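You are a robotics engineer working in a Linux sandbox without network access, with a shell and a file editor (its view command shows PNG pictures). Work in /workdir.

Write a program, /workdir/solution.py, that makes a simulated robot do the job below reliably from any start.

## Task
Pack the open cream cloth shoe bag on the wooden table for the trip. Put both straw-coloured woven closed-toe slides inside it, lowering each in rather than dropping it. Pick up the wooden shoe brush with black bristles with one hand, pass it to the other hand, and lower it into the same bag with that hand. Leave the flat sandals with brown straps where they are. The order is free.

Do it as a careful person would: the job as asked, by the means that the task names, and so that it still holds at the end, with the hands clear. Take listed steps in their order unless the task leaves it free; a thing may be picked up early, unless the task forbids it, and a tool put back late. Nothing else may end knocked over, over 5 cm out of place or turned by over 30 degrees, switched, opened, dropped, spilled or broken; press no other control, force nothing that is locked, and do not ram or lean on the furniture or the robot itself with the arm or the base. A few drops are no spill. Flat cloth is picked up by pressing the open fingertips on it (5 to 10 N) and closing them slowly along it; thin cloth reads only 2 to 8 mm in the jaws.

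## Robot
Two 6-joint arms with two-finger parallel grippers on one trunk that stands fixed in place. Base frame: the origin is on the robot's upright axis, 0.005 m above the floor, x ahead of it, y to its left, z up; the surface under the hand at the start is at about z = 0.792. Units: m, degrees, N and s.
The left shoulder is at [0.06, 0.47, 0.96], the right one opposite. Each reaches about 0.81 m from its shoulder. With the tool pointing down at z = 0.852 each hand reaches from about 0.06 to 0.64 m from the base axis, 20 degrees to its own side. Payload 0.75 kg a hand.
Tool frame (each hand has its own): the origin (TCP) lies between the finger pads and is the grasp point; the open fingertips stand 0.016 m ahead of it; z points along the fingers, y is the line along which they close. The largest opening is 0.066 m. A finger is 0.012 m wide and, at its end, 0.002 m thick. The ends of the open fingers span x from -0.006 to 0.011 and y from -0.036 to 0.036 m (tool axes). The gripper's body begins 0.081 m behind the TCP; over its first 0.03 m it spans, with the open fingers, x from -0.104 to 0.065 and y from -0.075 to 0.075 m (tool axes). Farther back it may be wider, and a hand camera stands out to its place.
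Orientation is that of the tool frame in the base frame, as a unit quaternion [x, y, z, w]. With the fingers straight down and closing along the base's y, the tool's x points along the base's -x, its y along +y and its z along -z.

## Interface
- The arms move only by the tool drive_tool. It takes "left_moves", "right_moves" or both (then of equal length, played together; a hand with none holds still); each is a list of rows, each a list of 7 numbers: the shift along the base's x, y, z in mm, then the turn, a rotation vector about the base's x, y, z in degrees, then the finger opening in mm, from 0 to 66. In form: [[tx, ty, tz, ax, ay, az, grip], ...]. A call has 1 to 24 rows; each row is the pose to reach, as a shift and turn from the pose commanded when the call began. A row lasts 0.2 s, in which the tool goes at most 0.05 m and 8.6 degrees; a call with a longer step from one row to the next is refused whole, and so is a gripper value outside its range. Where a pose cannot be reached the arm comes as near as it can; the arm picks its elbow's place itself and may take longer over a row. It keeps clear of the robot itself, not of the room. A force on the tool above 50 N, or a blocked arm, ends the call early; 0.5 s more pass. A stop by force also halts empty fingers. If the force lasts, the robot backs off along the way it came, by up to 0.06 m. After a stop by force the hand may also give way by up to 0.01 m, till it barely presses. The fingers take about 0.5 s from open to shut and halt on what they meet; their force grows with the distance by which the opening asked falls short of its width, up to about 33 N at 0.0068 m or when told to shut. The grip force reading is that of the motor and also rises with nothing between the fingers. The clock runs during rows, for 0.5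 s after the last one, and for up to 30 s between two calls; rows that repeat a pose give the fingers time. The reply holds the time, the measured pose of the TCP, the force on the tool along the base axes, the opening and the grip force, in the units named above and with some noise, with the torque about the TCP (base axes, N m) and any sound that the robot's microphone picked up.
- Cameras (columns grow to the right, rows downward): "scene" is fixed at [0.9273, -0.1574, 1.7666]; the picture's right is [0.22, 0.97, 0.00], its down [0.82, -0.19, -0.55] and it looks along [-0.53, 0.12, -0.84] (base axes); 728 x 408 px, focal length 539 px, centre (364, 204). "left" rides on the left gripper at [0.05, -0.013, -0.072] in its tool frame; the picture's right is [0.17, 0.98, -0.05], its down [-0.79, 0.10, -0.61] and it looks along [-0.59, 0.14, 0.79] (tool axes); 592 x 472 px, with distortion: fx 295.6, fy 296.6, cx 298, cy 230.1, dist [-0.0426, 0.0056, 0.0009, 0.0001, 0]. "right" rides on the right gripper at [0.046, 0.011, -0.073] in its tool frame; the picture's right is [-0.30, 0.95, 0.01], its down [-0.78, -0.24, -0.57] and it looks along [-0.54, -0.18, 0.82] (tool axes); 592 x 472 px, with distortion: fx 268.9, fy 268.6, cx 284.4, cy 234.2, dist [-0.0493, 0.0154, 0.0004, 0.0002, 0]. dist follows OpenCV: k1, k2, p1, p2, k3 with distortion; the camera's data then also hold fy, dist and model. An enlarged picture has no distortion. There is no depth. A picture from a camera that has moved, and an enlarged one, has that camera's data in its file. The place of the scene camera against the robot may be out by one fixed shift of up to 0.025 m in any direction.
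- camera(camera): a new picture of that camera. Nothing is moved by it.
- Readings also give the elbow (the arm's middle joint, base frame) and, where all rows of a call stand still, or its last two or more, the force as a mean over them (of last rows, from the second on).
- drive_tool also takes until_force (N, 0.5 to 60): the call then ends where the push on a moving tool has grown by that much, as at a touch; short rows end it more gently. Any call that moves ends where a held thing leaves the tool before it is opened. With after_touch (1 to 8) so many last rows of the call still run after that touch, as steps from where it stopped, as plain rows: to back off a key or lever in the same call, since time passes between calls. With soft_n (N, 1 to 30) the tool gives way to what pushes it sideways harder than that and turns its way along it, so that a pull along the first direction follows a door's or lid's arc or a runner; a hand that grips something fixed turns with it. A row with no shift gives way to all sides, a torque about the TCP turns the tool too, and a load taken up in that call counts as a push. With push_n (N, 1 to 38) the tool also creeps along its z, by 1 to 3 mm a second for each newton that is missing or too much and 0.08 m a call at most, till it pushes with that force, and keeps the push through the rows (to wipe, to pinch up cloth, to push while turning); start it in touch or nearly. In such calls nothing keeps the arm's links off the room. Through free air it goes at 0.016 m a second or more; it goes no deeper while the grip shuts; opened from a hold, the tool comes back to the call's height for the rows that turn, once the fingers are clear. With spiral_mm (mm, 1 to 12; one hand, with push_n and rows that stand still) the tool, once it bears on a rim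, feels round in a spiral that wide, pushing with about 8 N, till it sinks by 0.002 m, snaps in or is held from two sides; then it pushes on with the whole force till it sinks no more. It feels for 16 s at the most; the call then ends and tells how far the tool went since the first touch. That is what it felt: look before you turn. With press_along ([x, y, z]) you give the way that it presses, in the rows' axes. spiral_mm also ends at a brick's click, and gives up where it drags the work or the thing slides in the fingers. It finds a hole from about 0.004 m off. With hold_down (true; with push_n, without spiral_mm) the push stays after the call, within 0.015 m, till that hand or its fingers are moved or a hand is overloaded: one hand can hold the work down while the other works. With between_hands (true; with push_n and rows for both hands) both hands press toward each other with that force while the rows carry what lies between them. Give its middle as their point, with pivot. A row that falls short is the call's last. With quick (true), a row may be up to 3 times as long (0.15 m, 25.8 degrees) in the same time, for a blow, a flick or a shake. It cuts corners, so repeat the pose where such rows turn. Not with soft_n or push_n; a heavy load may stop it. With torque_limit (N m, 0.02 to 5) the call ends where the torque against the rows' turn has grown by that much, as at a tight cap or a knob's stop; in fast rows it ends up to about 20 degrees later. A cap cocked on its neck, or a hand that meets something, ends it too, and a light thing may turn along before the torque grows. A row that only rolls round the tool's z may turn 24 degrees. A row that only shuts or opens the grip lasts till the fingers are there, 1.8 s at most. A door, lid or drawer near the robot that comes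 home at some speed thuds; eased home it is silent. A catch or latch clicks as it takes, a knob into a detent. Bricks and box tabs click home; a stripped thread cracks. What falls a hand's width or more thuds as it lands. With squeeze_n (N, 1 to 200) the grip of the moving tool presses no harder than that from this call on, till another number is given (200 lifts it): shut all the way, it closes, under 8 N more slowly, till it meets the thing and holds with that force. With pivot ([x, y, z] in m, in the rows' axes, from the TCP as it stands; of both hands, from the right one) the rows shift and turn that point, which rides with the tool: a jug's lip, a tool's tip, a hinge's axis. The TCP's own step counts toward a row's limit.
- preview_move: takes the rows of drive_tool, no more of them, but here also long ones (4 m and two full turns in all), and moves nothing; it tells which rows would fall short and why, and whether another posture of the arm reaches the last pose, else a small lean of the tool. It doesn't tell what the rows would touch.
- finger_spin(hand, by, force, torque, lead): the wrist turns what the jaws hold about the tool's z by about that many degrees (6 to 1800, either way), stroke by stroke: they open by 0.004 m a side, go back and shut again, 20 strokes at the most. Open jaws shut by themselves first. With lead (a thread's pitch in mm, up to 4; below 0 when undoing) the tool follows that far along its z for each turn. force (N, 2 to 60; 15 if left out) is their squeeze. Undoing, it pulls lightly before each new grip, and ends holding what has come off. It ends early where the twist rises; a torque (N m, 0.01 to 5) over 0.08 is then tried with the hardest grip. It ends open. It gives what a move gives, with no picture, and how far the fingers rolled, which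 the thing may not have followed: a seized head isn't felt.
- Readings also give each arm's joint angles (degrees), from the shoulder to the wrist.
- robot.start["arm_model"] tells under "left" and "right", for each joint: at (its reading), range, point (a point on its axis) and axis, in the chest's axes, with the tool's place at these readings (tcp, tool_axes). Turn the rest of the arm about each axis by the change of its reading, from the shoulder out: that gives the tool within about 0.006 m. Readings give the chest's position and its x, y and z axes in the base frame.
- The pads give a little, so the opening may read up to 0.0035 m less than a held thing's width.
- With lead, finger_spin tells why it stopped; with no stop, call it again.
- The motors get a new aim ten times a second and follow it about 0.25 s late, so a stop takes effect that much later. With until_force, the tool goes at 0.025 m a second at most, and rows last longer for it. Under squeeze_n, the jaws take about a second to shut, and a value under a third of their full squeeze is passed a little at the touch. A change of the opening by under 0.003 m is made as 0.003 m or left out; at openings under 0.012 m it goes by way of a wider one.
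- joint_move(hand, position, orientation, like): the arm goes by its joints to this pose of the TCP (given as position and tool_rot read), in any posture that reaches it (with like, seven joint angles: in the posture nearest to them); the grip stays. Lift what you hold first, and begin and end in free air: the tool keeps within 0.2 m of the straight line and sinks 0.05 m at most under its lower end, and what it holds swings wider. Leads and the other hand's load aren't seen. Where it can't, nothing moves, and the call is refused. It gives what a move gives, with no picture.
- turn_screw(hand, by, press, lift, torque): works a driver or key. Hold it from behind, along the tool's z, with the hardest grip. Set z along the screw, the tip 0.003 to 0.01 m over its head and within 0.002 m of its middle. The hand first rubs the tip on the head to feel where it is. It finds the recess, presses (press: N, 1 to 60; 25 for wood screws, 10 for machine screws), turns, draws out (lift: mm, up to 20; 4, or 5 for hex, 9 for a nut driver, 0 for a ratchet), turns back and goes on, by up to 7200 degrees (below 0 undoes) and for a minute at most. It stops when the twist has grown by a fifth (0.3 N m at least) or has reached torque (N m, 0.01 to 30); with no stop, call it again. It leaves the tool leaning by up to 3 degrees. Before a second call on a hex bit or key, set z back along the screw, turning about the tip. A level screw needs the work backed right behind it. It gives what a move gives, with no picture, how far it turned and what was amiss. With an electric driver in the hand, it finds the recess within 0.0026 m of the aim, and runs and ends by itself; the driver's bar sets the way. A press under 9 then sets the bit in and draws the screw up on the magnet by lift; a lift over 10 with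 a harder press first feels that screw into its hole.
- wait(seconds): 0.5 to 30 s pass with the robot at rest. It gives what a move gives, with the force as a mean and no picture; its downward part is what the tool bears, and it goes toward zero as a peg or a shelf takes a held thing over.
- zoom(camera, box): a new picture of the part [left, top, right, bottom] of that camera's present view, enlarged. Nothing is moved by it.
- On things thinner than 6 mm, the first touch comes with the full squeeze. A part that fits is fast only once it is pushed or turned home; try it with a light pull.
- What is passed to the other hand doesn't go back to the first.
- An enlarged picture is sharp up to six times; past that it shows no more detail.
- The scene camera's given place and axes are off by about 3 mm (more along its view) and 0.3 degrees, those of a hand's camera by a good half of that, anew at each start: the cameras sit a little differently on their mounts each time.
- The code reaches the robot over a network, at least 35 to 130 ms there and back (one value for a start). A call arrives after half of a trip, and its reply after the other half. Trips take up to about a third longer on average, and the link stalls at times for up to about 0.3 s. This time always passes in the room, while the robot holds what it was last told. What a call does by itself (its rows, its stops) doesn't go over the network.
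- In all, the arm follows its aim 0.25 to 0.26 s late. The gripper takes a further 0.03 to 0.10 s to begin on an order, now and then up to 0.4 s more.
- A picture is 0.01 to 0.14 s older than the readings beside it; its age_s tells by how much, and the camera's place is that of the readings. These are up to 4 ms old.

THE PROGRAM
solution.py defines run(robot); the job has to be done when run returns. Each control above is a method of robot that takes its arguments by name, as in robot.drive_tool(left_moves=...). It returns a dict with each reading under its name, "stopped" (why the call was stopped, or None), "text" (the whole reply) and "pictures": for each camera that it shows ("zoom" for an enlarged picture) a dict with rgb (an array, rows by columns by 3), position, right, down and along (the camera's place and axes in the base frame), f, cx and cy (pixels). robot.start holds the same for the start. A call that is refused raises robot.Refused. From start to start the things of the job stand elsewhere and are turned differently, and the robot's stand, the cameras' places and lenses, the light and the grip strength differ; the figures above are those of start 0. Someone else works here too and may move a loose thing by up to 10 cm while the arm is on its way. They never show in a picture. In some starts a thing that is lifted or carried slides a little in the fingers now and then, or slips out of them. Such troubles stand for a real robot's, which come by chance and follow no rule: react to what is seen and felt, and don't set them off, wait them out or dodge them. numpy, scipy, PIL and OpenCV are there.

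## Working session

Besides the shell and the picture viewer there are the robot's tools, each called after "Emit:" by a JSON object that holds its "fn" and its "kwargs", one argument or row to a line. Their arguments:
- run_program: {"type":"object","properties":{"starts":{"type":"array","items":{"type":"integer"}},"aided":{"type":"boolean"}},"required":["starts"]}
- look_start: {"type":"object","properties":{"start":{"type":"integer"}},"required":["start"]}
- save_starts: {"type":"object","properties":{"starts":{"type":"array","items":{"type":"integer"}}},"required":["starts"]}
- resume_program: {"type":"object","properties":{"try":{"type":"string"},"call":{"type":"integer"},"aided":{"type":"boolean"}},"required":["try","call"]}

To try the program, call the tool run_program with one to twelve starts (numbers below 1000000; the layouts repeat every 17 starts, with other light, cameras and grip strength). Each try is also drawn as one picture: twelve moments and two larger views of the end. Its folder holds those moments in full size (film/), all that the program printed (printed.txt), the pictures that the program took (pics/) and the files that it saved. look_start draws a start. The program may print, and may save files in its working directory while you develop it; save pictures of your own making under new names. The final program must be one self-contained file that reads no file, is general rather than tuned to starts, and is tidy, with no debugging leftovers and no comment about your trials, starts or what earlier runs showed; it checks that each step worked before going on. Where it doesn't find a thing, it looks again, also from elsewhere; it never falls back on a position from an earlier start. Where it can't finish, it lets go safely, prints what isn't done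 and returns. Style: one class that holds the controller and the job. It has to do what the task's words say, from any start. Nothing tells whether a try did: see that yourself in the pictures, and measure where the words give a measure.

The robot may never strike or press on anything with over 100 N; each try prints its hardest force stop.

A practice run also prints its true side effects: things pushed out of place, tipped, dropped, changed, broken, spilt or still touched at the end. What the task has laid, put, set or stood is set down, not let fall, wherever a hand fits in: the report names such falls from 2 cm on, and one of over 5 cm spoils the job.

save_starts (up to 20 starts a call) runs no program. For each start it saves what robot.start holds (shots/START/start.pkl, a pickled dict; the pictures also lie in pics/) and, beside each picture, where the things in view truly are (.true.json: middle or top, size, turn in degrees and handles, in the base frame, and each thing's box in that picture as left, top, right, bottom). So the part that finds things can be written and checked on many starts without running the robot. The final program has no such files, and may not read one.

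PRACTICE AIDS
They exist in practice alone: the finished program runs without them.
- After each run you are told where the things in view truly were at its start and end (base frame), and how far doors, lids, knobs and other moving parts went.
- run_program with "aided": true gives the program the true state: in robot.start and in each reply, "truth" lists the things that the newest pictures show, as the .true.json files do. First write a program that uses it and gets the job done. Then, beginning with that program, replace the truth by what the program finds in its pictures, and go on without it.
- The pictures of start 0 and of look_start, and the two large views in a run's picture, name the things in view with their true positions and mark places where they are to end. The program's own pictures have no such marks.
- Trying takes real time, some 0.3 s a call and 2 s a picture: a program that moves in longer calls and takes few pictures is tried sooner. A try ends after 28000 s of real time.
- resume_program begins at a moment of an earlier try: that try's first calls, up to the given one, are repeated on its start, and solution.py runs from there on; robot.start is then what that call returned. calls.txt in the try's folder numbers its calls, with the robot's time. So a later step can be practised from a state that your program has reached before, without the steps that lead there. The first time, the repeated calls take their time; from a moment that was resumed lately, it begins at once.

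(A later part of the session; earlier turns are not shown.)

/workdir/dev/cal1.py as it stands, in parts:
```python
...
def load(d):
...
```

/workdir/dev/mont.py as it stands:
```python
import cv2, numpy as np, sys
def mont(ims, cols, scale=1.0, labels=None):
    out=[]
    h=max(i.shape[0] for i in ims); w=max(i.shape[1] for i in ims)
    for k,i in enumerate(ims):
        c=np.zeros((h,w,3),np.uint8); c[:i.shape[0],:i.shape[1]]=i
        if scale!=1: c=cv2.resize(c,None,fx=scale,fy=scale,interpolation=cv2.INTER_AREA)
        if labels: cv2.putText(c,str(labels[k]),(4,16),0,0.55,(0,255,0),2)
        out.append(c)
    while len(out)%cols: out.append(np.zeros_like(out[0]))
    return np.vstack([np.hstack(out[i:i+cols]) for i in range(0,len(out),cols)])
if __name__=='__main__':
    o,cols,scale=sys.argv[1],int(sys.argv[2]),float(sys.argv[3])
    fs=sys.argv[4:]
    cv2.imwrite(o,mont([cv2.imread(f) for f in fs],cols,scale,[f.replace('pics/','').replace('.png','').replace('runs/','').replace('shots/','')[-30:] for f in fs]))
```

```bash
cd /workdir && cat src/b_views.py && cat dev/debug.py && cat dev/x1.py dev/x2.py dev/exp.py
```

```text
# ---------------------------------------------------------------- geometry and cameras

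def turn(axis, angle):
    return Rotation.from_euler(axis, angle, degrees=True)


def spin(vector):
    return Rotation.from_rotvec(vector, degrees=True)


def wrap(angle):
    return (angle + 180) % 360 - 180


def heading(vector):
    return np.degrees(np.arctan2(vector[1], vector[0]))


def plane(z, cell=CELL):
    """The points of the map's grid at height z."""
    x, y = np.meshgrid(*(np.arange(a, b, cell) for a, b in zip(CORNER, FAR_CORNER)), indexing="ij")
    return np.stack([x, y, np.full_like(x, z)], -1)


def make_view(camera, picture, tcp=None):
    """A picture with its camera. Errors of the camera's pose turn about the TCP, if it rides on a hand."""
    eye = np.array(picture["position"], float)
    axes = Rotation.from_matrix([picture["right"], picture["down"], picture["along"]]).as_matrix()
    lens = np.array([[picture["f"], 0, picture["cx"]], [0, picture.get("fy", picture["f"]), picture["cy"]], [0, 0, 1]])
    return SimpleNamespace(
        camera=camera, rgb=picture["rgb"], lens=lens, dist=np.array(picture.get("dist", np.zeros(5)), float),
        eye=eye, axes=axes, given=(eye, axes), pivot=eye if tcp is None else tcp, error=np.zeros(6),
        clear=np.ones(picture["rgb"].shape[:2], np.uint8))


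def correct(view, error):
    """Move the camera off its given pose by a rotation vector and a shift."""
    rotation = spin(error[:3]).as_matrix()
    view.error = np.array(error)
    view.eye = view.pivot + rotation @ (view.given[0] - view.pivot) + error[3:]
    view.axes = view.given[1] @ rotation.T


def project(view, points):
    local = (points - view.eye) @ view.axes.T
    flat = local[..., :2] / np.maximum(local[..., 2:], 1e-3)
    radius = np.minimum((flat ** 2).sum(-1, keepdims=True), 3)
    return flat * (1 + view.dist[0] * radius + view.dist[1] * radius ** 2) * np.diag(view.lens)[:2] + view.lens[:2, 2]


def sight(view, points):
    """Lines of sight to the points, in the camera's axes."""
    return (points - view.eye) @ view.axes.T


def land(view, lines, z):
    """Where lines of sight meet the height z."""
    rays = lines @ view.axes
    return view.eye + rays * (z - view.eye[2]) / rays[..., 2:]


def read(view, image, pixels):
    """The image's values at the pixels; NaN outside the picture and behind the fingers."""
    at = [pixels[..., 1], pixels[..., 0]]
    return np.where(map_coordinates(view.clear, at, order=0), map_coordinates(image, at, np.float32, order=1), np.nan)


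def fill_hull(mask, pixels, value=1):
    cv2.fillConvexPoly(mask, cv2.convexHull(np.round(pixels).reshape(-1, 2).astype(np.int32)), value)


def hide_fingers(view, tcp, rotation, gap):
    tip = np.array([[x, y, 0.016] for x in (-0.006, 0.011) for y in (0, 0.003)])
    root = np.array([[x, y, -0.075] for x in (-0.02, 0.021) for y in (0, 0.045)])
    finger = np.linspace(tip, root, 8).reshape(-1, 3) + [0, gap / 2, 0]
    for side in (-1, 1):
        fill_hull(view.clear, project(view, tcp + rotation.apply(finger * [1, side, 1])), 0)
    view.clear = cv2.erode(view.clear, np.ones((13, 13), np.uint8))


def colour_logs(view):
    """Lightness, red over green and green over blue, as logarithms."""
    logs = np.log(cv2.GaussianBlur(view.rgb.astype(np.float32), None, 1.0) + 8)
    return logs[..., 1], logs[..., 0] - logs[..., 1], logs[..., 1] - logs[..., 2]


def table_samples(view, z, ahead):
    """The colours that the view shows on the table, up to so far ahead of the robot."""
    points = plane(z, 0.01)
    pixels = project(view, points[(points[..., 0] > 0.22) & (points[..., 0] < ahead) & (abs(points[..., 1]) < 0.7)])
    samples = np.array([read(view, layer, pixels) for layer in colour_logs(view)]).T
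    return samples[samples[:, 0] > np.log(35)]


def grade_colours(view, z, wood):
    """Give the view its colour maps, counted from the table's colour in that camera and at this exposure."""
    samples = table_samples(view, z, 0.85)
    samples = samples[(np.abs(samples[:, 1:] - wood[1:]) < 0.07).all(1)]
    view.wood = np.r_[np.median(samples[:, 0]) if len(samples) > 30 else wood[0], wood[1:]]
    view.light, view.red, view.yellow = (a - np.float32(b) for a, b in zip(colour_logs(view), view.wood))
    view.gold = view.yellow + 0.3 * view.light
    view.bare = ((view.gold < 0.13) & (view.gold > -0.3) & (np.abs(view.red + 0.13 * view.light) < 0.09)
                 & (view.light > -1.0) & (view.light < 0.45))


# ---------------------------------------------------------------- calibration on the wood grain

def grain(view, z):
    """The table's grain as seen from above, evened out in contrast, and where it shows."""
    pixels = project(view, plane(z, GRAIN_CELL)).astype(np.float32)
    grey = cv2.cvtColor(view.rgb, cv2.COLOR_RGB2GRAY).astype(np.float32)
    grey = cv2.GaussianBlur(grey, None, view.lens[0, 0] * GRAIN_CELL / max(view.eye[2] - z, 0.05) / 3)
    logs = np.log(cv2.remap(grey, pixels, None, cv2.INTER_LINEAR) + 10)
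    detail = cv2.GaussianBlur(logs, None, 0.9) - cv2.GaussianBlur(logs, None, 3.5)
    shows = cv2.remap(cv2.medianBlur(view.bare * view.clear, 7), pixels, None, cv2.INTER_NEAREST)
    shows = cv2.erode(shows * (np.abs(detail) < 0.1), np.ones((7, 7), np.uint8)).astype(np.float32)
    detail *= shows
    contrast = np.sqrt(cv2.GaussianBlur(detail ** 2, None, 8) / (cv2.GaussianBlur(shows, None, 8) + 1e-3))
    return np.array([detail / (contrast + 0.003), shows])


def match_grain(view, scene, z, search):
    """Pairs of lines of sight, of the view and of the scene camera, to the same spots of grain."""
    half, span = 20, int(search / GRAIN_CELL)
    pattern, shows = grain(view, z)
    reference = np.pad(scene.grain[0] / np.maximum(scene.grain[1], 1) ** 0.8, half + span)
    pattern = np.pad(pattern, half)
    cover = cv2.blur(shows, (2 * half + 1,) * 2, borderType=cv2.BORDER_CONSTANT)
    step = max(6, int(np.sqrt((cover > 0.55).sum() / 250)))
    pairs = []
    for i, j in np.argwhere(cover[::step, ::step] > 0.55) * step:
        patch = pattern[i:i + 2 * half + 1, j:j + 2 * half + 1]
        window = reference[i:i + 2 * (half + span) + 1, j:j + 2 * (half + span) + 1]
        score = cv2.matchTemplate(window, patch, cv2.TM_CCORR) / ((patch ** 2).sum() + 50)
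        a, b = np.unravel_index(score.argmax(), score.shape)
        if score[a, b] > 0.25 and 0 < min(a, b) and max(a, b) < 2 * span:
            peak = np.array([score[a - 1:a + 2, b], score[a, b - 1:b + 2]])
            fine = (peak[:, 0] - peak[:, 2]) / (2 * (peak[:, 0] + peak[:, 2] - 2 * peak[:, 1]) - 1e-9)
            pairs.append([[i, j], fine + [i + a - span, j + b - span]])
    pairs = np.reshape(pairs, (-1, 2, 2))
    if len(pairs) >= 8:
        agree = cv2.findHomography(pairs[:, 0], pairs[:, 1], cv2.RANSAC, min(2.5, 1 + span / 20))[1]
        pairs = pairs[agree.ravel() > 0]
    spots = np.concatenate([pairs * GRAIN_CELL + CORNER, np.full((len(pairs), 2, 1), z)], -1)
    return sight(view, spots[:, 0]), sight(scene, spots[:, 1])


def mismatch(view, scene, z):
    """How far the view and the scene camera disagree on their common spots, in millimetres, outliers damped."""
    gaps = (land(view, view.ties[0], z) - land(scene, view.ties[1], z))[:, :2].ravel() * 1000
    return gaps / (1 + gaps ** 2) ** 0.3 / 2


def register(view, scene, z, doubt, search):
    """Correct a hand's view by the grain, given the doubt in its turn and place. Tells whether that worked."""
    expected, doubt = view.error, np.repeat(doubt, 3)

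    def residuals(x):
        correct(view, expected + x * doubt)
        return np.r_[mismatch(view, scene, z), x]

    x = np.zeros(6)
    for reach in (search, 0.009):
        view.ties = match_grain(view, scene, z, reach)
        if len(view.ties[0]) < 12:
            break
        x = least_squares(residuals, x, max_nfev=30).x
        correct(view, expected + x * doubt)
    worked = len(view.ties[0]) >= 30 and np.abs(x).max() < 3.5 and np.abs(mismatch(view, scene, z)).mean() < 0.35
    if not worked:
        correct(view, expected)
    return worked


def calibrate(views, scene, z):
    """Settle the scene camera and the registered views together. Returns the table's height and the joints' errors."""
    doubt = np.repeat([[0.25, 0.02]] + [[0.2, 0.0015]] * len(views), 3, axis=1)

    def apply(x):
        offsets = dict(zip(SHOULDER, x[1:15].reshape(2, 7) * JOINT_DOUBT))
        errors = [np.zeros(6)] + [view.jacobian @ offsets[view.camera] for view in views]
        for view, error in zip([scene] + views, errors + x[15:].reshape(-1, 6) * doubt):
            correct(view, error)
        return z + x[0] / 100, offsets

    def residuals(x):
        height = apply(x)[0]
        return np.concatenate([x[1:]] + [mismatch(view, scene, height) for view in views])

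    table, offsets = apply(least_squares(residuals, np.zeros(15 + doubt.size), max_nfev=25).x)
    scene.grain = sum(grain(view, table) for view in [scene] + views)
    return table, offsets




import pickle, traceback, sys, resource
_AM={'left': {'at': [31.85, 5.98, 0.0, 80.6, -0.02, 94.19, 31.81], 'range': [[-175.0, 175.0], [-104.0, 70.0], [0.0, 0.0], [2.0, 178.0], [-175.0, 175.0], [-105.0, 126.0], [-175.0, 175.0]], 'point': [[0.06, 0.47, -0.0481], [0.06, 0.47, 0.0], [0.06, 0.47, 0.0], [0.1368, 0.4223, 0.2922], [0.3064, 0.3169, 0.3041], [0.3912, 0.2642, 0.3101], [0.39, 0.265, 0.2054]], 'axis': [[0.0, 0.0, -1.0], [0.5277, 0.8494, 0.0], [0.0, 0.0, 0.0], [0.5277, 0.8494, 0.0], [-0.8479, 0.5268, -0.0597], [0.5277, 0.8494, 0.0003], [0.0112, -0.0073, 0.9999]], 'slides': [False, False, False, False, False, False, False], 'tcp': [0.389, 0.2657, 0.1104], 'tool_axes': [[-0.9999, -0.0001, 0.0105], [0.0, 1.0, 0.0073], [-0.0105, 0.0073, -0.9999]]}, 'right': {'at': [61.22, 23.15, 0.0, 55.64, 0.05, 102.08, 61.11], 'range': [[-175.0, 175.0], [-104.0, 70.0], [0.0, 0.0], [2.0, 178.0], [-175.0, 175.0], [-105.0, 126.0], [-175.0, 175.0]], 'point': [[0.06, -0.47, -0.048], [0.06, -0.47, 0.0], [0.06, -0.47, 0.0], [0.1431, -0.3186, 0.2524], [0.2376, -0.1467, 0.2913], [0.2848, -0.0607, 0.3107], [0.284, -0.062, 0.206]], 'axis': [[0.0, 0.0, 1.0], [-0.8765, 0.4814, 0.0], [0.0, 0.0, 0.0], [-0.8765, 0.4814, 0.0], [0.4722, 0.8598, 0.1943], [-0.8766, 0.4812, 0.0009], [-0.0081, -0.0129, -0.9999]], 'slides': [False, False, False, False, False, False, False], 'tcp': [0.2833, -0.0632, 0.111], 'tool_axes': [[-1.0, -0.0013, 0.0074], [-0.0014, 0.9999, -0.0129], [-0.0073, -0.0129, -0.9999]]}}
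class Spy:
    def __init__(s, robot):
        s.r=robot; s.start=dict(robot.start); s.start.setdefault('arm_model',_AM); s.Refused=robot.Refused; s.T={}; s.n=0; s.f=open('trace.txt','w'); s.keep(robot.start)
    def keep(s,o):
        for t in o.get('truth',[]) or []: s.T[t['name']]=t
    def log(s,*a): print(*a,file=s.f,flush=True)
    def __getattr__(s,k):
        def call(**kw):
            o=getattr(s.r,k)(**kw); s.n+=1; s.keep(o)
            if k=='drive_tool':
                h='left' if 'left_moves' in kw else 'right'
                s.log(f'   #{s.n}',h[0],'t',o['time_s'],o[h+'_position'],'F',o[h+'_contact_force'],'gap',o[h+'_finger_gap'],'q',[round(x) for x in o[h+'_joint angles']],o['stopped'] or '',[o[x] for x in o if 'sound' in x] or '', 'SHORT' if 'short' in o['text'] else '')
                if o['stopped'] or 'short' in o['text']: s.log(o['text'][-200:].replace('\n',' | '))
            elif k=='preview_move':
                s.n-=1
                if 'short' in o['text']: s.log('preview',o['text'][:150])
            else: s.log(f'   #{s.n}',k,kw,[(t['name'][:7],t['centre'],t.get('yaw'),t.get('tilt')) for t in o.get('truth',[]) or [] if t['name'].startswith(('left w','right w','shoe br'))])
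            return o
        return call
def _slim(views,force=False):
    for i in range(len(views)):
        if (force or sys.getrefcount(views[i])<=2) and views[i].rgb.ndim==3:
            for k in('light','red','yellow','gold','bare','grain','ties'): views[i].__dict__.pop(k,None)
            views[i].rgb=cv2.imencode('.png',views[i].rgb)[1].ravel(); views[i].clear=cv2.imencode('.png',views[i].clear)[1].ravel()
def _wrap(name):
    f=getattr(ShoePacker,name)
    def g(self,*a,**k):
        d=lambda x: f'{x.name}{x.state.round(3).tolist()} s{x.score:.2f}' if hasattr(x,'mesh') else (str(x.round(3)) if isinstance(x,np.ndarray) else (str(x) if isinstance(x,(str,int,float)) else '.'))
        if name!='move': self.robot.log(name,*[d(x) for x in a])
        r=f(self,*a,**k)
        if name=='move':
            p,R=self.pose(a[0]); self.robot.log('      err',((p-a[1])*1000).round(),'tilt',round(float(np.degrees(np.arccos(min(1,-R.apply(UP)[2]))))),(R*a[2].inv()).as_rotvec(degrees=True).round() if len(a)>2 else '')
        elif name=='search': self.robot.log('  ->',*[d(x) for x in r[0]])
        elif name=='align': self.robot.log('  ->',r,len(a[1].ties[0]),self.error[a[0]][0].round(1),(self.error[a[0]][1]*1000).round())
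        elif name=='measure_table': self.robot.log('  -> table',self.table,{h:o.round(1).tolist() for h,o in self.offsets.items()})
        elif name=='carry':
            if a[0] in self.held: self.robot.log('  ->',d(self.carried(a[0])))
        elif hasattr(r,'mesh') or isinstance(r,(bool,np.bool_,np.ndarray,np.floating)): self.robot.log('  ->',d(r) if not isinstance(r,(np.bool_,np.floating)) else r)
        if hasattr(r,'rgb') and name=='picture': r.n=self.robot.n; r.T=dict(self.robot.T); r.name=a[0]; r.q=self.now.get(a[0]+'_joint angles'); r.held={h:self.carried(h).state.copy() for h in self.held}; _slim(self.robot.views); self.robot.views.append(r)
        return r
    setattr(ShoePacker,name,g)
for _n in [n for n in vars(ShoePacker) if not n.startswith('_') and n not in('error_at','path','reading','pose','as_read','leant','drive','jacobian','travel','near_side','bag_point','stand','tour','laid_out','free_spot','look','in_bag','inside','grasp_pose','carried','strain','run','persist','park','rise','note_hold','grip','moves')]: _wrap(_n)
_drive,_carry,_park=ShoePacker.drive,ShoePacker.carry,ShoePacker.park
def _d(self,hand,rows):
    r=_drive(self,hand,rows)
    if getattr(self,'filming',0) and hand=='right':
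        o=self.robot.camera(camera='left'); k=self.robot.n
        cv2.imwrite(f'f{k:03d}.jpg',o['pictures']['left']['rgb'][:,:,::-1]); self.robot.log('FILM',k,[(t['name'],t['centre'],t.get('size')) for t in o.get('truth',[]) if t['name']=='shoe bag'])
    return r
def _c(self,hand,place,*a,**k):
    if FILM and hand=='right' and not getattr(self,'filming',0) and abs(self.in_bag(place)[0,1])<.5:
        p=self.bag_point([1.05,.3,2.3]); p[1]=max(p[1],0.02); R=turn('ZY',[self.bag.state[3]+180,-32])*DOWN; self.move('left',p+[0,0,.08],R); self.move('left',p,R); self.filming=1
    return _carry(self,hand,place,*a,**k)
def _p(self,hand):
    if getattr(self,'filming',0):
        self.rise('right'); self.filming=0; self.rise('left',.33); _park(self,'left')
    return _park(self,hand)
ShoePacker.drive,ShoePacker.carry,ShoePacker.park=_d,_c,_p
def run(robot):
    spy=Spy(robot); spy.views=[]; job=ShoePacker(spy)
    try: job.run()
    finally:
        _slim(spy.views,True); spy.log('maxrss',resource.getrusage(resource.RUSAGE_SELF).ru_maxrss//1024)
        pickle.dump(dict(views=spy.views,table=job.table,bag=job.bag and job.bag.state),open('views.pkl','wb'))

def trial(self,name,side,x,z,yaw,roll,pitch,opening=42):
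    h='right'; self.look('scene'); t=self.robot.T[name]
    s=moved(self.models[1],t['centre'][:2],t['yaw'],1 if name[0]=='l' else -1)
    g=((-.08,.33*side,z),turn('ZXY',[yaw*side,roll*side,-pitch])*DOWN)
    for offset in ([0.05,0,-0.11],[0.01,0,-0.035]):
        p,R,_=self.grasp_pose(h,s,g); self.opening[h]=66; self.move(h,p+R.apply(offset)+.03*UP,R); s=self.follow([s],[self.look(h)],ON_TABLE)
    t0=self.robot.T[name]; self.opening[h]=42; p,R,_=self.grasp_pose(h,s,g)
    for b in (.035,.008): self.move(h,p-b*R.apply(UP),R,pace=.4)
    g=((x,.33*side,z),g[1]); p,R,_=self.grasp_pose(h,s,g); self.opening[h]=opening; self.move(h,p,R,pace=.4)
    self.note_hold(h,s); self.grip(h,0); self.robot.camera(camera=h)
    at=s.hold[0]/s.state[6:]; t2=self.robot.T[name]
    home=np.array([*HOME[name],self.table]); out=[]
    try:
      self.carry(h,s.state[:3]+.07*UP,turn('z',s.state[3]),pace=.6); self.carry(h,home+.075*UP,turn('ZYX',[90,-20,-20]),pace=.7); self.carry(h,home+.075*UP,turn('z',90),pace=.7)
      for n in (0,80):
        if n: self.now=self.robot.drive_tool(right_moves=[[0,0,d,0,0,0,0] for d in (n,n,0,0,n,n,0,0)],quick=True)
        self.robot.camera(camera='scene'); t=self.robot.T[name]; out.append(f"{t['tilt']}/{1000*self.now['right_finger_gap']:.1f}/{1000*np.ptp(t['foot_top_z']):.0f}")
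        if t['tilt']>22: break
      print(name[0],(side,x,z,yaw,roll,pitch,opening),'at',at.round(2),'pushed',(1000*np.subtract(t2['centre'],t0['centre'])).round(),'turned',t2['yaw']-t0['yaw'],t2['tilt'],'|',*out)
      self.carry(h,home,turn('z',90),pace=.3); del self.held[h]
    except RuntimeError as e: print(e,out); self.held.clear()
    self.withdraw(h)
L,RR='left woven slide','right woven slide'; HOME={L:(.36,-.2),RR:(.36,-.2)}
def body(self):
    for v in TRIALS:
        try: trial(self,*v)
        except RuntimeError as e: print(v,e); self.held.clear(); self.withdraw('right')

def trial(self,name,side,x,z,yaw,roll,pitch,opening=42):
    h='right'; self.look('scene'); t=self.robot.T[name]
    s=moved(self.models[1],t['centre'][:2],t['yaw'],1 if name[0]=='l' else -1)
    g=((-.08,.33*side,z),turn('ZXY',[yaw*side,roll*side,-pitch])*DOWN)
    for offset in ([0.05,0,-0.11],[0.01,0,-0.035]):
        p,R,_=self.grasp_pose(h,s,g); self.opening[h]=66; self.move(h,p+R.apply(offset)+.03*UP,R); s=self.follow([s],[self.look(h)],ON_TABLE)
    t0=self.robot.T[name]; self.opening[h]=42; p,R,_=self.grasp_pose(h,s,g)
    for b in (.035,.008): self.move(h,p-b*R.apply(UP),R,pace=.4)
    g=((x,.33*side,z),g[1]); p,R,_=self.grasp_pose(h,s,g); self.opening[h]=opening; self.move(h,p,R,pace=.4)
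    self.note_hold(h,s); self.grip(h,0); self.robot.camera(camera=h)
    at=s.hold[0]/s.state[6:]; t2=self.robot.T[name]
    home=np.array([*HOME[name],self.table]); out=[]
    try:
      self.carry(h,s.state[:3]+.07*UP,turn('z',s.state[3]),pace=.6); self.carry(h,home+.075*UP,turn('ZYX',[90,-20,-20]),pace=.7); self.carry(h,home+.075*UP,turn('z',90),pace=.7)
      for n in (0,80):
        if n: self.now=self.robot.drive_tool(right_moves=[[0,0,d,0,0,0,0] for d in (n,n,0,0,n,n,0,0)],quick=True)
        self.robot.camera(camera='scene'); t=self.robot.T[name]; out.append(f"{t['tilt']}/{1000*self.now['right_finger_gap']:.1f}/{1000*np.ptp(t['foot_top_z']):.0f}")
        if t['tilt']>22: break
      print(name[0],(side,x,z,yaw,roll,pitch,opening),'at',at.round(2),'pushed',(1000*np.subtract(t2['centre'],t0['centre'])).round(),'turned',t2['yaw']-t0['yaw'],t2['tilt'],'|',*out)
      self.carry(h,home,turn('z',90),pace=.3); del self.held[h]
    except RuntimeError as e: print(e,out); self.held.clear()
    self.withdraw(h)
L,RR='left woven slide','right woven slide'; HOME={L:(.36,-.2),RR:(.36,-.2)}
def body(self):
    for v in TRIALS:
        try: trial(self,*v)
        except RuntimeError as e: print(v,e); self.held.clear(); self.withdraw('right')
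TRIALS=[(L,s,x,.5,5,9,14) for x in (-.02,.02,-.02,.02) for s in (1,-1)]+[(L,s,x,.5,5,9,14,28) for x in (-.02,.02) for s in (1,-1)]+[(L,s,-.08,.56,5,9,12) for s in (1,-1)]
"""exp.py run body.py : clean build + calibration of that traced run + an experiment body(self)"""
from shape import *
import re,os
d='/workdir/runs/'+sys.argv[1]; R=loadrun(d); T=open(d+'/trace.txt').read()
off=re.search(r'-> table \S+ (\{.*\})',T)[1]
wood={v.name:v.wood.tolist() for v in R['views'][:15]}; err=[v for v in R['views'] if v.name=='scene'][-1].error.tolist()
os.system('sh /workdir/dev/build.sh '+(sys.argv[3] if len(sys.argv)>3 else 'debug'))
open('/workdir/solution.py','a').write(open(sys.argv[2]).read()+f'''
def _resumed(self):
    self.table={R['table']}; self.offsets={{h:np.array(o) for h,o in {off}.items()}}; self.wood={{h:np.array(o) for h,o in {wood}.items()}}
    self.scene=SimpleNamespace(error=np.array({err})); table=self.table
    self.models = [make_thing(name, profile, look, np.multiply(size, table / 0.8), table) for name, profile, look, size in (("bag", BAG, cream, (0.3, 0.21, 0.1)),("slide", SLIDE, straw, (0.27, 0.092, 0.064)),("brush", BRUSH, straw, (0.149, 0.045, 0.042)),("brush", BLOCK, bristly, (0.149, 0.045, 0.042)))]
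    self.bag=moved(self.models[0],[],0); self.bag.state=np.array({R['bag'].tolist()}); self.least_score=.3
    self.room=np.ones(plane(0).shape[:2])
    body(self)
_run=ShoePacker.run; ShoePacker.run=_resumed
''')
```

```bash
cd /workdir && ls dev shots runs | head -300 | tr '\n' ' ' && echo && cat dev/shape.py | head -60 && cat dev/ed.py dev/tr.py dev/gs.py; nproc
```

```text
dev: a2.py a3.py a4.py a5.py a6.py a7.py a8.py bag2.pkl bagpics.py bm.py brush2.pkl build.sh cal0.py cal1.py d1.py d10.py d11.py d12.py d13.py d14.py d15.py d16.py d17.py d18.py d19.py d2.py d20.py d21.py d22.py d23.py d24.py d25.py d26.py d27.py d28.py d29.py d3.py d30.py d31.py d32.py d33.py d4.py d5.py d6.py d7.py d8.py d9.py debug.py ds.py e1.py e2.py e3.py e4.py ed.py ends.py err.pkl exp.py follow.pkl fp.py gs.py inbag.py kin.py le.py learn.py lib0.py mont.py reg0.py resume.py sg.py shape.py slide.pkl slide2.pkl sol.py solution_v2_clean.py solution_v3_clean.py solution_v4_clean.py solution_v5_clean.py src_v1 src_v2 src_v3 src_v4 src_v5 survey.sh tr.py truth.py vis0.py vox.pkl x1.py x2.py zp.py  runs: 002_start1 003_start14 004_start1 004_start14 005_start1 005_start14 006_start14 007_start14 008_start3 008_start4 008_start5 008_start7 009_start0 009_start1 009_start10 009_start11 009_start12 009_start13 009_start15 009_start16 009_start2 009_start6 009_start8 009_start9 010_start1 011_start1 012_start1 013_start1 014_start1 015_start0 015_start1 015_start14 016_start1 016_start8 016_start9 017_start10 017_start11 017_start12 017_start13 017_start15 017_start16 017_start2 017_start3 017_start4 017_start5 017_start6 017_start7 018_start15 019_start15 020_start1 021_start0 021_start1 021_start10 021_start11 021_start14 021_start15 021_start16 021_start2 021_start3 021_start7 021_start8 021_start9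 022_start7 023_start100 023_start101 023_start102 023_start103 023_start104 023_start105 023_start106 023_start107 023_start108 024_start109 024_start110 024_start111 024_start112 024_start113 024_start114 024_start115 024_start116 024_start117 024_start118 025_start119 025_start120 025_start121 025_start122 025_start123 025_start124 025_start125 025_start126 025_start127 025_start128 026_start106 026_start108 026_start11 026_start114 026_start115 026_start120 026_start122 026_start2 026_start3 026_start7 027_start0 028_start109 028_start115 028_start126 028_start13 028_start130 028_start131 028_start133 028_start134 028_start135 028_start7 029_start200 029_start201 029_start202 029_start203 029_start204 029_start205 029_start206 029_start207 029_start208 030_start209 030_start210 030_start211 030_start212 030_start213 030_start214 030_start215 030_start216 031_start209 031_start211 031_start213 031_start215 032_start200 032_start203 032_start209 032_start211 032_start213 032_start215 033_start140 033_start141 033_start142 033_start143 033_start144 033_start145 033_start146 033_start147 033_start211 034_start142 034_start143 034_start148 034_start149 034_start150 034_start151 034_start152 034_start153 034_start211 035_start142 035_start152 035_start153 035_start154 035_start155 035_start156 035_start157 035_start215 036_start300 036_start301 036_start302 036_start303 036_start304 036_start305 036_start306 036_start307 036_start308 037_start301 037_start302 037_start305 038_start302 039_start309 039_start310 039_start311 039_start312 039_start313 039_start314 039_start315 039_start316 039_start319 040_start309 040_start310 040_start313 041_start310 042_start310 043_start310 044_start310 045_start310 046_start310  shots: 0 1 10 11 12 13 14 15 
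from cal1 import *
from mont import mont
def loadcal(d):
    vs,z=pickle.load(open(d+'/cal.pkl','rb'))
    for v in vs: grade_colours(v,z,v.wood)
    return vs,z
def loadrun(d):
    R=pickle.load(open(d+'/views.pkl','rb'))
    for v in R['views']:
        if v.rgb.ndim==1: v.rgb=cv2.imdecode(v.rgb,-1); v.clear=cv2.imdecode(v.clear,-1)
    return R
def runs(*pats):
    import os
    return [d for p in pats for d in sorted(glob.glob('/workdir/runs/'+p)) if os.path.exists(d+'/views.pkl')]
def draw(v,things,im=None):
    im=v.rgb[...,::-1].copy() if im is None else im
    for t in things: cv2.drawContours(im,cv2.findContours(silhouette(v,t)[0],cv2.RETR_LIST,cv2.CHAIN_APPROX_NONE)[0],-1,(255,0,0),1)
    return im
U=np.array([-.5,-.48,-.44,-.38,-.25,-.12,-.05,-.02,.1,.22,.33,.42,.48,.5])
w=np.array([.15,.38,.56,.64,.66,.7,.75,.78,.96,.97,.76,.48,.22,.06])/2
P0=np.array([0*w,w,[.22,.22,.22,.22,.2,.16,.12,.1,.08,.08,.08,.1,.12,.14],[.3,.3,.3,.33,.55,.78,.88,1,.88,.7,.55,.45,.33,.25]]).T
def mesh(P,e=(.55,.1)):
    u=-0.5*np.cos(np.linspace(0,np.pi,49)); c,w,b,h=PchipInterpolator(U,P)(u).T[...,None]
    t=np.linspace(0,np.pi,21); p=np.interp(u,[-.3,-.02],[e[1],e[0]])[:,None]
    y=np.sign(np.cos(t))*np.abs(np.cos(t).round(6))**p; z=np.sin(t)
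    return np.stack(np.broadcast_arrays(u[:,None],c+w*y,b+(h-b)*z),-1)
if __name__=='__main__':
    D=[]
    for d in sorted(glob.glob('/workdir/runs/00[89]_*')):
        vs,z=loadcal(d)
        for n,sg in(('left woven slide',1),('right woven slide',-1)):
            t=[v for v in vs if v.name=='scene'][-1].T[n]
            V=[v for v in vs if (v.tag.endswith(n) or v.tag=='survey') and getattr(v,'ok',v.name=='zoom') and n in v.T and np.allclose(v.T[n]['centre'],t['centre'],atol=.003)]
            V=[SimpleNamespace(rgb=v.rgb,lens=v.lens,dist=v.dist,eye=v.eye,axes=v.axes,clear=v.clear,S=straw(v).astype(np.float16),tag=v.tag) for v in V]
            th=make_thing(None,[*t['centre'][:2],z],t['yaw'],t['size']); D.append([th,sg,V,th.state.copy()])
    P=P0.copy(); e=np.array([.7,.15]); look=lambda v:v.S.astype(np.float32)
    for it,s in enumerate((.015,.012,.008,.006,.005,.005)):
        M=mesh(P,e); E=[]
        for k in D:
            k[0].mesh=M*[1,k[1],1]; k[0]=fit(k[0],k[2],look,[.003,.003,0,1,0,0,0,0],[s]) if it else k[0]
            for v in k[2]:
                ed=find_edges(v,k[0],look(v),s); F=k[0].mesh.reshape(-1,3)
                if len(ed[0]): E.append((k,v,ed,((ed[0][:,None]-F)**2).sum(-1).argmin(1)))
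        def res(x):
            Q=x[:-2].reshape(P.shape); F=mesh(Q,x[-2:]).reshape(-1,3)
            r=np.concatenate([edge_gaps(v,k[0].state,(F[i]*[1,k[1],1],)+ed[1:])*(ed[3]>.06) for k,v,ed,i in E])*4/s
            return np.r_[r/(1+r*r)**.33,(Q-P0).ravel()*30,np.diff(Q-P0,2,axis=0).ravel()*60]
        x=least_squares(res,np.r_[P.ravel(),e],max_nfev=4).x; P=x[:-2].reshape(P.shape); e=x[-2:]
        print(it,res(x).std()*s/4,e,np.mean([k[0].score for k in D]))
    print(np.c_[U,P].round(3)); pickle.dump((P,e),open('slide.pkl','wb'))
    dd=np.array([np.r_[turn('z',-k[3][3]).apply(k[0].state[:3]-k[3][:3])[:2]*1000*[1,k[1]],(k[0].state[3]-k[3][3])*k[1]] for k in D]); print(dd.mean(0),dd.std(0))
    cv2.imwrite('/tmp/a.jpg',mont([draw(v,[k[0]])[:400,:600] for k in D[8:32:5] for v in k[2][-3:]][:12],4,0.75))
def sub(p,*pairs):
    p='/workdir/src/'+p; s=open(p).read()
    for a,b in zip(pairs[::2],pairs[1::2]):
        assert s.count(a)==1,(s.count(a),a); s=s.replace(a,b)
    open(p,'w').write(s)
"""tr.py run from to [v] : compact trace between call numbers"""
import sys,re,glob
d=glob.glob(f'/workdir/runs/{sys.argv[1]}')[0]; a,b=int(sys.argv[2]),int(sys.argv[3]); v=sys.argv[4] if len(sys.argv)>4 else ''
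n=0; last={}
for l in open(d+'/trace.txt'):
    l=l.rstrip(); m=re.match(r'\s+#(\d+)',l)
    if m: n=int(m[1])
    if ' camera ' in l or ' zoom ' in l:
        T=eval(l[l.index('} [')+2:]); ch=[t for t in T if last.get(t[0])!=t]; last.update({t[0]:t for t in T})
        l=f"  #{n} cam {l.split(chr(39))[3][0]} "+' '.join(f'{t[0][:6]}{t[1]}{t[2]:.0f}/{t[3]}' for t in ch)
        if not ch and 'c' not in v: continue
    if not a<=n<=b: continue
    if l.startswith(('align','look','picture','withdraw','osition','free_spot','watch')) or 'chest axes' in l: continue
    if l.startswith(('  -> True','      err')) and 'e' not in v: continue
    if re.match(r'\s+#\d+ [lr] t',l):
        if 'm' not in v and 'stopped' not in l and 'SHORT' not in l and "['" not in l: continue
        l=l.replace('stopped in ','STOP ')[:170]
    if l.startswith(('follow','check_packed')): l=l.split()[0]
    if l.startswith(('pick','close_on')): l=' '.join(l.split()[:2])
    l=re.sub(r'(slide|brush|bag)\[([^\]]*)\]',lambda m:m[1]+'['+' '.join(x if i<3 else f'{float(x):.0f}' for i,x in enumerate(m[2].split(', ')[:6]))+']',l).replace(', ',' ')
    print(l.strip() if l.startswith('  ->') else '\n'+l.strip(),end=' ')
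print()
import re,glob,sys,numpy as np
O=[]
for f in sorted(sum((glob.glob(f'/workdir/runs/{p}/trace.txt') for p in sys.argv[1:]),[])):
    L=open(f).read().split('\n'); on=0
    for i,l in enumerate(L):
        if l.startswith('close_on right slide'): on=1; G=[]
        if not on: continue
        m=re.match(r'\s+#\d+ r t.*gap (\S+)',l)
        if m and float(m[1])<.03: G.append(float(m[1]))
        if ' camera ' in l:
            t=[t for t in eval(l[l.index('} [')+2:]) if t[0][0] in 'lr']
            if t: T=max(t,key=lambda t:t[1][2])
        if l.startswith('follow') and L[i+1].startswith('  -> slide'):
            s=eval(re.search(r'\[.*\]',L[i+1])[0]); O.append((T[0][0],f.split('/')[3].replace('_start',':'),G[0]*1000,G[-1]*1000,s[4],s[5])); on=0
        if l.startswith(('clear','lay_on')): on=0
for k in 'lr': print(k,'; '.join(f'{o[1][1:]} {o[2]:.1f}>{o[3]:.1f} p{o[4]:.0f} r{o[5]:.0f}' for o in sorted(O,key=lambda o:o[4]) if o[0]==k))
2
```

```bash
cd /workdir && python3 - <<'E'
import json,glob
for s in range(17):
    f=glob.glob(f'shots/{s}/pics/*scene*.true.json')
    if not f: print(s,'none'); continue
    T=json.load(open(f[0])); T=T if isinstance(T,list) else T.get('things',T)
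    print(s,*[f"{t['name'][:7]} {t['centre'][0]:.2f},{t['centre'][1]:.2f} y{t.get('yaw')}|" for t in sorted(T,key=lambda t:t['name']) if t['name'].startswith(('left w','right w','shoe b'))])
E
```

```text
0 left wo 0.37,-0.36 y-48.0| right w 0.41,0.03 y152.0| shoe ba 0.67,-0.09 yNone| shoe br 0.56,0.29 y75.0|
1 left wo 0.32,-0.11 y-33.0| right w 0.32,0.06 y170.0| shoe ba 0.57,-0.05 yNone| shoe br 0.50,0.30 y-152.0|
2 left wo 0.43,-0.16 y-60.0| right w 0.34,0.17 y57.0| shoe ba 0.62,-0.06 yNone| shoe br 0.53,0.32 y-7.0|
3 left wo 0.35,-0.30 y-118.0| right w 0.41,0.23 y101.0| shoe ba 0.66,-0.07 yNone| shoe br 0.69,0.33 y43.0|
4 left wo 0.36,-0.29 y75.0| right w 0.39,0.13 y97.0| shoe ba 0.67,-0.12 yNone| shoe br 0.61,0.28 y-133.0|
5 left wo 0.34,-0.24 y-106.0| right w 0.40,0.11 y43.0| shoe ba 0.65,-0.19 yNone| shoe br 0.63,0.23 y-66.0|
6 left wo 0.39,-0.50 y82.0| right w 0.32,-0.12 y81.0| shoe ba 0.66,-0.37 yNone| shoe br 0.53,0.05 y166.0|
7 left wo 0.33,-0.06 y173.0| right w 0.23,0.15 y94.0| shoe ba 0.58,-0.03 yNone| shoe br 0.45,0.35 y-63.0|
8 left wo 0.43,-0.42 y-78.0| right w 0.44,-0.12 y-103.0| shoe ba 0.72,-0.16 yNone| shoe br 0.60,0.23 y59.0|
9 left wo 0.45,-0.28 y5.0| right w 0.44,0.17 y-79.0| shoe ba 0.69,-0.12 yNone| shoe br 0.66,0.21 y26.0|
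10 left wo 0.33,-0.33 y93.0| right w 0.34,0.23 y-99.0| shoe ba 0.60,-0.09 yNone| shoe br 0.54,0.28 y79.0|
11 left wo 0.39,-0.45 y-102.0| right w 0.40,-0.04 y147.0| shoe ba 0.68,-0.14 yNone| shoe br 0.68,0.27 y47.0|
12 left wo 0.38,-0.25 y84.0| right w 0.34,0.09 y140.0| shoe ba 0.64,-0.12 yNone| shoe br 0.55,0.32 y89.0|
13 left wo 0.29,-0.29 y-94.0| right w 0.26,-0.01 y-95.0| shoe ba 0.53,-0.13 yNone| shoe br 0.42,0.26 y3.0|
14 left wo 0.37,-0.35 y99.0| right w 0.30,0.17 y-79.0| shoe ba 0.68,-0.13 yNone| shoe br 0.64,0.21 y3.0|
15 left wo 0.30,-0.33 y-94.0| right w 0.40,-0.01 y-127.0| shoe ba 0.68,-0.18 yNone| shoe br 0.60,0.25 y146.0|
16 left wo 0.45,-0.18 y93.0| right w 0.33,-0.04 y84.0| shoe ba 0.71,-0.13 yNone| shoe br 0.59,0.24 y67.0|
```

```bash
cd /workdir/dev && python3 gs.py '03[3-9]*' '040*' ; for r in 041 042 043 044 045 046; do echo == $r; cat ../runs/${r}_start310/printed.txt | cut -c1-170; done
```

```text
l 34:142 8.4>8.4 p-1 r1; 33:144 9.0>9.0 p-1 r3; 33:145 7.7>7.4 p-1 r4; 35:152 8.4>8.4 p-0 r2; 34:152 8.4>8.4 p-0 r1; 37:305 8.2>8.2 p-0 r-0; 33:140 8.6>8.6 p-0 r1; 35:153 9.0>8.7 p-0 r3; 37:301 8.6>8.4 p0 r3; 34:153 9.0>9.0 p0 r5; 34:148 8.4>8.4 p1 r-2; 35:142 8.4>8.4 p1 r0; 35:157 8.4>8.4 p1 r5; 34:149 6.7>6.5 p1 r7; 34:151 8.1>8.1 p1 r1; 33:147 8.5>8.5 p1 r6; 35:215 9.0>9.0 p2 r-3; 35:154 7.0>7.0 p2 r6; 35:155 8.0>7.8 p2 r8; 34:150 8.7>8.5 p3 r7; 34:143 8.5>8.5 p3 r6; 35:156 8.4>8.4 p3 r2; 40:309 8.4>8.2 p4 r7; 40:313 7.5>7.5 p4 r3; 33:141 8.1>8.1 p4 r5; 33:146 7.8>7.8 p5 r1; 34:211 8.1>7.8 p5 r7; 33:211 8.1>8.1 p6 r8; 33:143 8.5>8.5 p7 r5; 37:302 7.0>6.9 p9 r5; 40:310 9.0>8.7 p18 r7; 40:310 9.4>8.8 p20 r2; 34:149 6.5>5.3 p24 r8; 40:310 9.2>9.2 p45 r6; 40:310 9.2>9.2 p49 r5; 40:310 9.4>9.1 p51 r2
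r 33:146 5.7>5.7 p-2 r8; 35:155 5.5>5.5 p-1 r13; 34:142 5.4>5.4 p-1 r4; 33:142 5.7>5.7 p-1 r7; 33:145 5.0>4.8 p-1 r8; 33:140 6.4>6.4 p-0 r8; 40:313 5.0>5.0 p-0 r6; 37:305 5.9>5.9 p-0 r0; 34:150 5.6>5.5 p-0 r6; 35:142 5.4>5.4 p-0 r5; 35:152 5.7>5.7 p0 r4; 35:156 6.1>5.7 p0 r3; 34:143 6.0>6.0 p0 r9; 34:211 5.7>5.7 p0 r11; 38:302 4.9>4.9 p1 r12; 40:309 6.3>6.3 p1 r8; 33:144 6.1>5.8 p1 r10; 33:143 5.9>5.9 p1 r10; 37:301 6.3>5.7 p1 r8; 35:157 5.7>5.7 p1 r11; 40:310 7.2>6.8 p1 r6; 35:153 5.9>5.9 p1 r8; 33:147 5.8>5.6 p2 r10; 33:211 6.0>5.7 p2 r12; 34:153 6.2>6.2 p2 r7; 34:151 5.3>5.0 p2 r3; 35:215 6.2>6.2 p3 r2; 34:148 6.6>5.9 p4 r8; 34:152 5.9>5.7 p5 r7; 33:141 5.3>5.2 p5 r11; 34:149 4.2>4.2 p6 r13; 35:154 4.4>4.2 p8 r8; 37:302 4.6>4.3 p8 r12; 34:143 6.0>5.7 p20 r13
== 041
{'right_position': [0.46, -0.225, 1.0033], 'right_tool_rot': [-0.695, 0.71, -0.021, 0.111], 'right_finger_gap': 0.0092, 'right_grasp_force': 20.3}
[('left woven slide', [0.428, -0.207, 0.999], 89.0, 4), ('shoe bag', [0.67, -0.12, 0.841], None, None)]
[('left woven slide', [0.428, -0.207, 0.999], 89.0, 4), ('shoe bag', [0.67, -0.12, 0.841], None, None)]
[('left woven slide', [0.428, -0.207, 0.999], 89.0, 4), ('shoe bag', [0.67, -0.12, 0.841], None, None)]
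== 042
{'right_position': [0.7069, -0.1776, 1.0411], 'right_tool_rot': [-0.631, 0.643, -0.086, 0.425], 'right_finger_gap': 0.0088, 'right_grasp_force': 20.3}
[('left woven slide', [0.703, -0.152, 1.012], 58.0, 36), ('shoe bag', [0.67, -0.121, 0.84], None, None)]
[('left woven slide', [0.703, -0.152, 1.012], 58.0, 36), ('shoe bag', [0.67, -0.121, 0.84], None, None)]
[('left woven slide', [0.703, -0.152, 1.012], 58.0, 36), ('shoe bag', [0.67, -0.121, 0.84], None, None)]
== 043
{'right_position': [0.7108, -0.2359, 0.9169], 'right_tool_rot': [-0.646, 0.681, 0.011, 0.345], 'right_finger_gap': 0.0088, 'right_grasp_force': 20.3}
[('left woven slide', [0.698, -0.209, 0.893], 67.0, 30), ('shoe bag', [0.664, -0.134, 0.822], None, None)]
[('left woven slide', [0.698, -0.209, 0.893], 67.0, 30), ('shoe bag', [0.664, -0.134, 0.822], None, None)]
[('left woven slide', [0.698, -0.209, 0.893], 67.0, 30), ('shoe bag', [0.664, -0.134, 0.822], None, None)]
== 044
l (-0.08, 0.56, 5, 9, 12) at [-0.081 -0.345  0.555] 20N:23/8.8/-15
l (-0.08, 0.56, 5, 9, 12) at [-0.075 -0.339  0.584] 20N:20/8.5/-14
l (-0.055, 0.56, 5, 9, 12) at [-0.059 -0.31   0.527] 20N:19/9.2/-14
l (-0.08, 0.48, 5, 9, 12) at [-0.067 -0.343  0.502] 20N:20/9.2/-14
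(-0.08, 0.66, 5, 9, 12) the slide is no longer where it was
l (-0.11, 0.52, 5, 9, 12) at [-0.108 -0.327  0.506] 20N:17/7.7/-15
l (-0.04, 0.56, 5, 9, 24) at [-0.039 -0.347  0.572] 20N:5/8.8/37 20N:5/8.8/37 10N:22/8.8/-16
l (-0.055, 0.48, 5, 9, 12) at [-0.053 -0.362  0.517] 20N:1/9.4/37 20N:1/9.4/37 10N:20/9.5/-14
l (-0.055, 0.68, 5, 9, 12) at [-0.059 -0.34   0.681] 20N:22/5.3/-20
the slide is not in the right hand
l (-0.035, 0.56, 5, 9, 12) at [-0.032 -0.351  0.588] 20N:6/8.6/41 20N:6/8.6/43 11N:25/8.8/-16
== 045
l (1, -0.08, 0.56, 5, 9, 12) at [-0.08  0.33  0.57] pushed [0. 0. 0.] turned 1.0 3 | 5/5.9/74 5/5.9/73 6/5.9/73 6/5.9/74 6/5.9/76
l (1, -0.08, 0.56, 5, 9, 12) at [-0.09  0.32  0.56] pushed [0. 0. 0.] turned 1.0 1 | 32/5.5/192
l (1, -0.05, 0.56, 5, 9, 12) at [-0.05  0.33  0.56] pushed [0. 0. 0.] turned 2.0 4 | 7/6.1/85 7/6.1/85 8/6.1/82 8/6.1/83 8/6.1/84
l (1, -0.05, 0.48, 5, 9, 12) at [-0.05  0.32  0.48] pushed [0. 0. 0.] turned 1.0 2 | 5/6.4/81 5/6.4/81 5/6.4/80 9/6.2/105 9/6.2/105
('left woven slide', 1, -0.02, 0.5, 5, 9, 12) the right arm stopped in row 4 (right hand): the force on the tool passed its limit at 50 N (the readings are from after the
l (-1, -0.05, 0.48, 5, 9, 12) at [-0.06 -0.33  0.48] pushed [0. 0. 0.] turned -1.0 0 | 30/9.2/188
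l (-1, -0.02, 0.5, 5, 9, 12) at [-0.02 -0.33  0.5 ] pushed [0. 0. 0.] turned -1.0 2 | 2/9.5/67 1/9.5/70 2/9.5/71 2/9.5/71 1/9.5/71
l (-1, -0.05, 0.4, 5, 9, 12) at [-0.05 -0.34  0.46] pushed [0. 0. 0.] turned -1.0 0 | 1/9.4/66 1/9.4/66 1/9.4/66 1/9.4/66 6/9.4/91
l (-1, 0, 0.5, 5, 9, 24) at [ 0.   -0.35  0.52] pushed [0. 0. 0.] turned -1.0 5 | 6/8.8/75 6/8.8/77 6/8.8/77 6/8.8/76 6/8.8/76
the slide is not in the right hand
== 046
l (1, -0.02, 0.5, 5, 9, 14, 42) at [-0.01  0.3   0.55] pushed [2. 6. 8.] turned 4.0 10 | 15/7.4/115 15/7.4/115
l (-1, -0.02, 0.5, 5, 9, 14, 42) at [-0.02 -0.36  0.55] pushed [1. 2. 4.] turned -1.0 5 | 5/8.8/77 5/8.8/76
l (1, 0.02, 0.5, 5, 9, 14, 42) at [0.02 0.3  0.53] pushed [ 3. 12.  7.] turned 5.0 9 | 14/7.3/110 16/7.2/134
l (-1, 0.02, 0.5, 5, 9, 14, 42) at [ 0.02 -0.38  0.53] pushed [3. 9. 4.] turned 0.0 5 | 5/8.8/73 5/9.0/72
('left woven slide', 1, -0.02, 0.5, 5, 9, 14) the right arm stopped in row 4 (right hand): the force on the tool passed its limit at 50 N (the readings are from after the
l (-1, -0.02, 0.5, 5, 9, 14, 42) at [-0.01 -0.35  0.53] pushed [1. 1. 4.] turned -1.0 4 | 5/8.8/77 5/8.8/77
l (1, 0.02, 0.5, 5, 9, 14, 42) at [0.02 0.28 0.53] pushed [ 5. 12.  7.] turned 3.0 9 | 13/7.4/103 16/7.2/130
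l (-1, 0.02, 0.5, 5, 9, 14, 42) at [ 0.01 -0.35  0.49] pushed [-1.  9.  3.] turned -2.0 4 | 4/9.4/71 3/9.4/70
l (1, -0.02, 0.5, 5, 9, 14, 28) at [-0.02  0.31  0.53] pushed [4. 3. 5.] turned 3.0 7 | 13/7.0/105 0/0.0/63
the slide is not in the right hand ['13/7.0/105', '0/0.0/63']
l (-1, -0.02, 0.5, 5, 9, 14, 28) at [-0.02 -0.32  0.49] pushed [-3.  1.  2.] turned -1.0 2 | 3/9.4/72 3/9.4/71
l (1, 0.02, 0.5, 5, 9, 14, 28) at [0.02 0.3  0.52] pushed [ 4. 11.  6.] turned 3.0 7 | 17/7.2/133 16/7.2/133
l (-1, 0.02, 0.5, 5, 9, 14, 28) at [ 0.01 -0.35  0.51] pushed [1. 8. 4.] turned -2.0 4 | 5/9.1/75 4/9.1/74
l (1, -0.08, 0.56, 5, 9, 12, 42) at [-0.08  0.33  0.56] pushed [-1.  0.  2.] turned 0.0 2 | 32/5.3/197
l (-1, -0.08, 0.56, 5, 9, 12, 42) at [-0.08 -0.33  0.55] pushed [0. 1. 0.] turned -1.0 0 | 31/8.8/192
```

```bash
cd /workdir/dev && cat fp.py inbag.py && python3 fp.py 035_start157:2,3,4,5,6,7,10,11,12,13,14,15
```

```text
"""fp.py run:n,n,n ... : film frames of a film build, upright and centred on the bag"""
import sys,glob,cv2,json,pickle,numpy as np
from mont import mont
ims=[];lab=[]
for a in sys.argv[1:]:
    r,ns=a.split(':'); d=glob.glob('/workdir/runs/'+r)[0]
    import re
    T=open(d+'/trace.txt').read(); bag=np.array(eval(re.search(r'-> bag(\[[^\]]*\])',T)[1]))
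    J=[(f,cv2.resize(cv2.imread(f),(74,59),interpolation=cv2.INTER_AREA).astype(int)) for f in sorted(glob.glob(d+'/pics/*_left.png'))]
    F=sorted(glob.glob(d+'/f[0-9]*.jpg'))
    for n in ns.split(','):
        f=F[int(n)]; s=cv2.resize(cv2.imread(f),(74,59),interpolation=cv2.INTER_AREA)
        g=min(J,key=lambda x:np.abs(x[1]-s).sum())[0]; j=json.load(open(g[:-3]+'json'))
        z=bag[:3]+[-.02,-.04,.09]-j['position']; D=np.linalg.norm(z); z/=D; x=np.cross(z,[0,0,1]); x/=np.linalg.norm(x); R=np.array([x,np.cross(z,x),z])@np.array([j['right'],j['down'],j['along']]).T
        K=np.array([[j['f'],0,j['cx']],[0,j['fy'],j['cy']],[0,0,1]]); fo=400*D/.3
        m=cv2.initUndistortRectifyMap(K,np.array(j['dist'],float),R,np.array([[fo,0,200],[0,fo,140],[0,0,1]]),(400,280),cv2.CV_32FC1)
        im=cv2.remap(cv2.imread(g),*m,cv2.INTER_CUBIC); ims.append((255*(im/255)**.7).astype(np.uint8)); lab.append(d.split('start')[-1]+' '+f[-7:-4])
cv2.imwrite('/tmp/a.jpg',mont(ims,4,1,lab))
"""inbag.py run... : the views into the bag of clean runs (picked by the camera's heading)"""
import sys,glob,cv2,json,numpy as np
from mont import mont
ims=[];lab=[]
last='-l' in sys.argv
for p in [a for a in sys.argv[1:] if a!='-l']:
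  for d in sorted(glob.glob(f'/workdir/runs/{p}')):
    L=[]
    for f in sorted(glob.glob(f'{d}/pics/*_right.json'))[9:]:
        j=json.load(open(f))
        if j['right'][1]<-.6 and j['position'][2]>1.05 and j['along'][2]<-.9: L.append(f)
    for f in (L[-1:] if last else L):
        ims.append(cv2.imread(f[:-4]+'png')[:340]); lab.append(d.split('_')[-1][5:]+' '+f.split('/')[-1][:3])
print(lab)
cv2.imwrite('/tmp/a.jpg',mont([cv2.resize(i,(592,340)) for i in ims],4,.75,lab))
```

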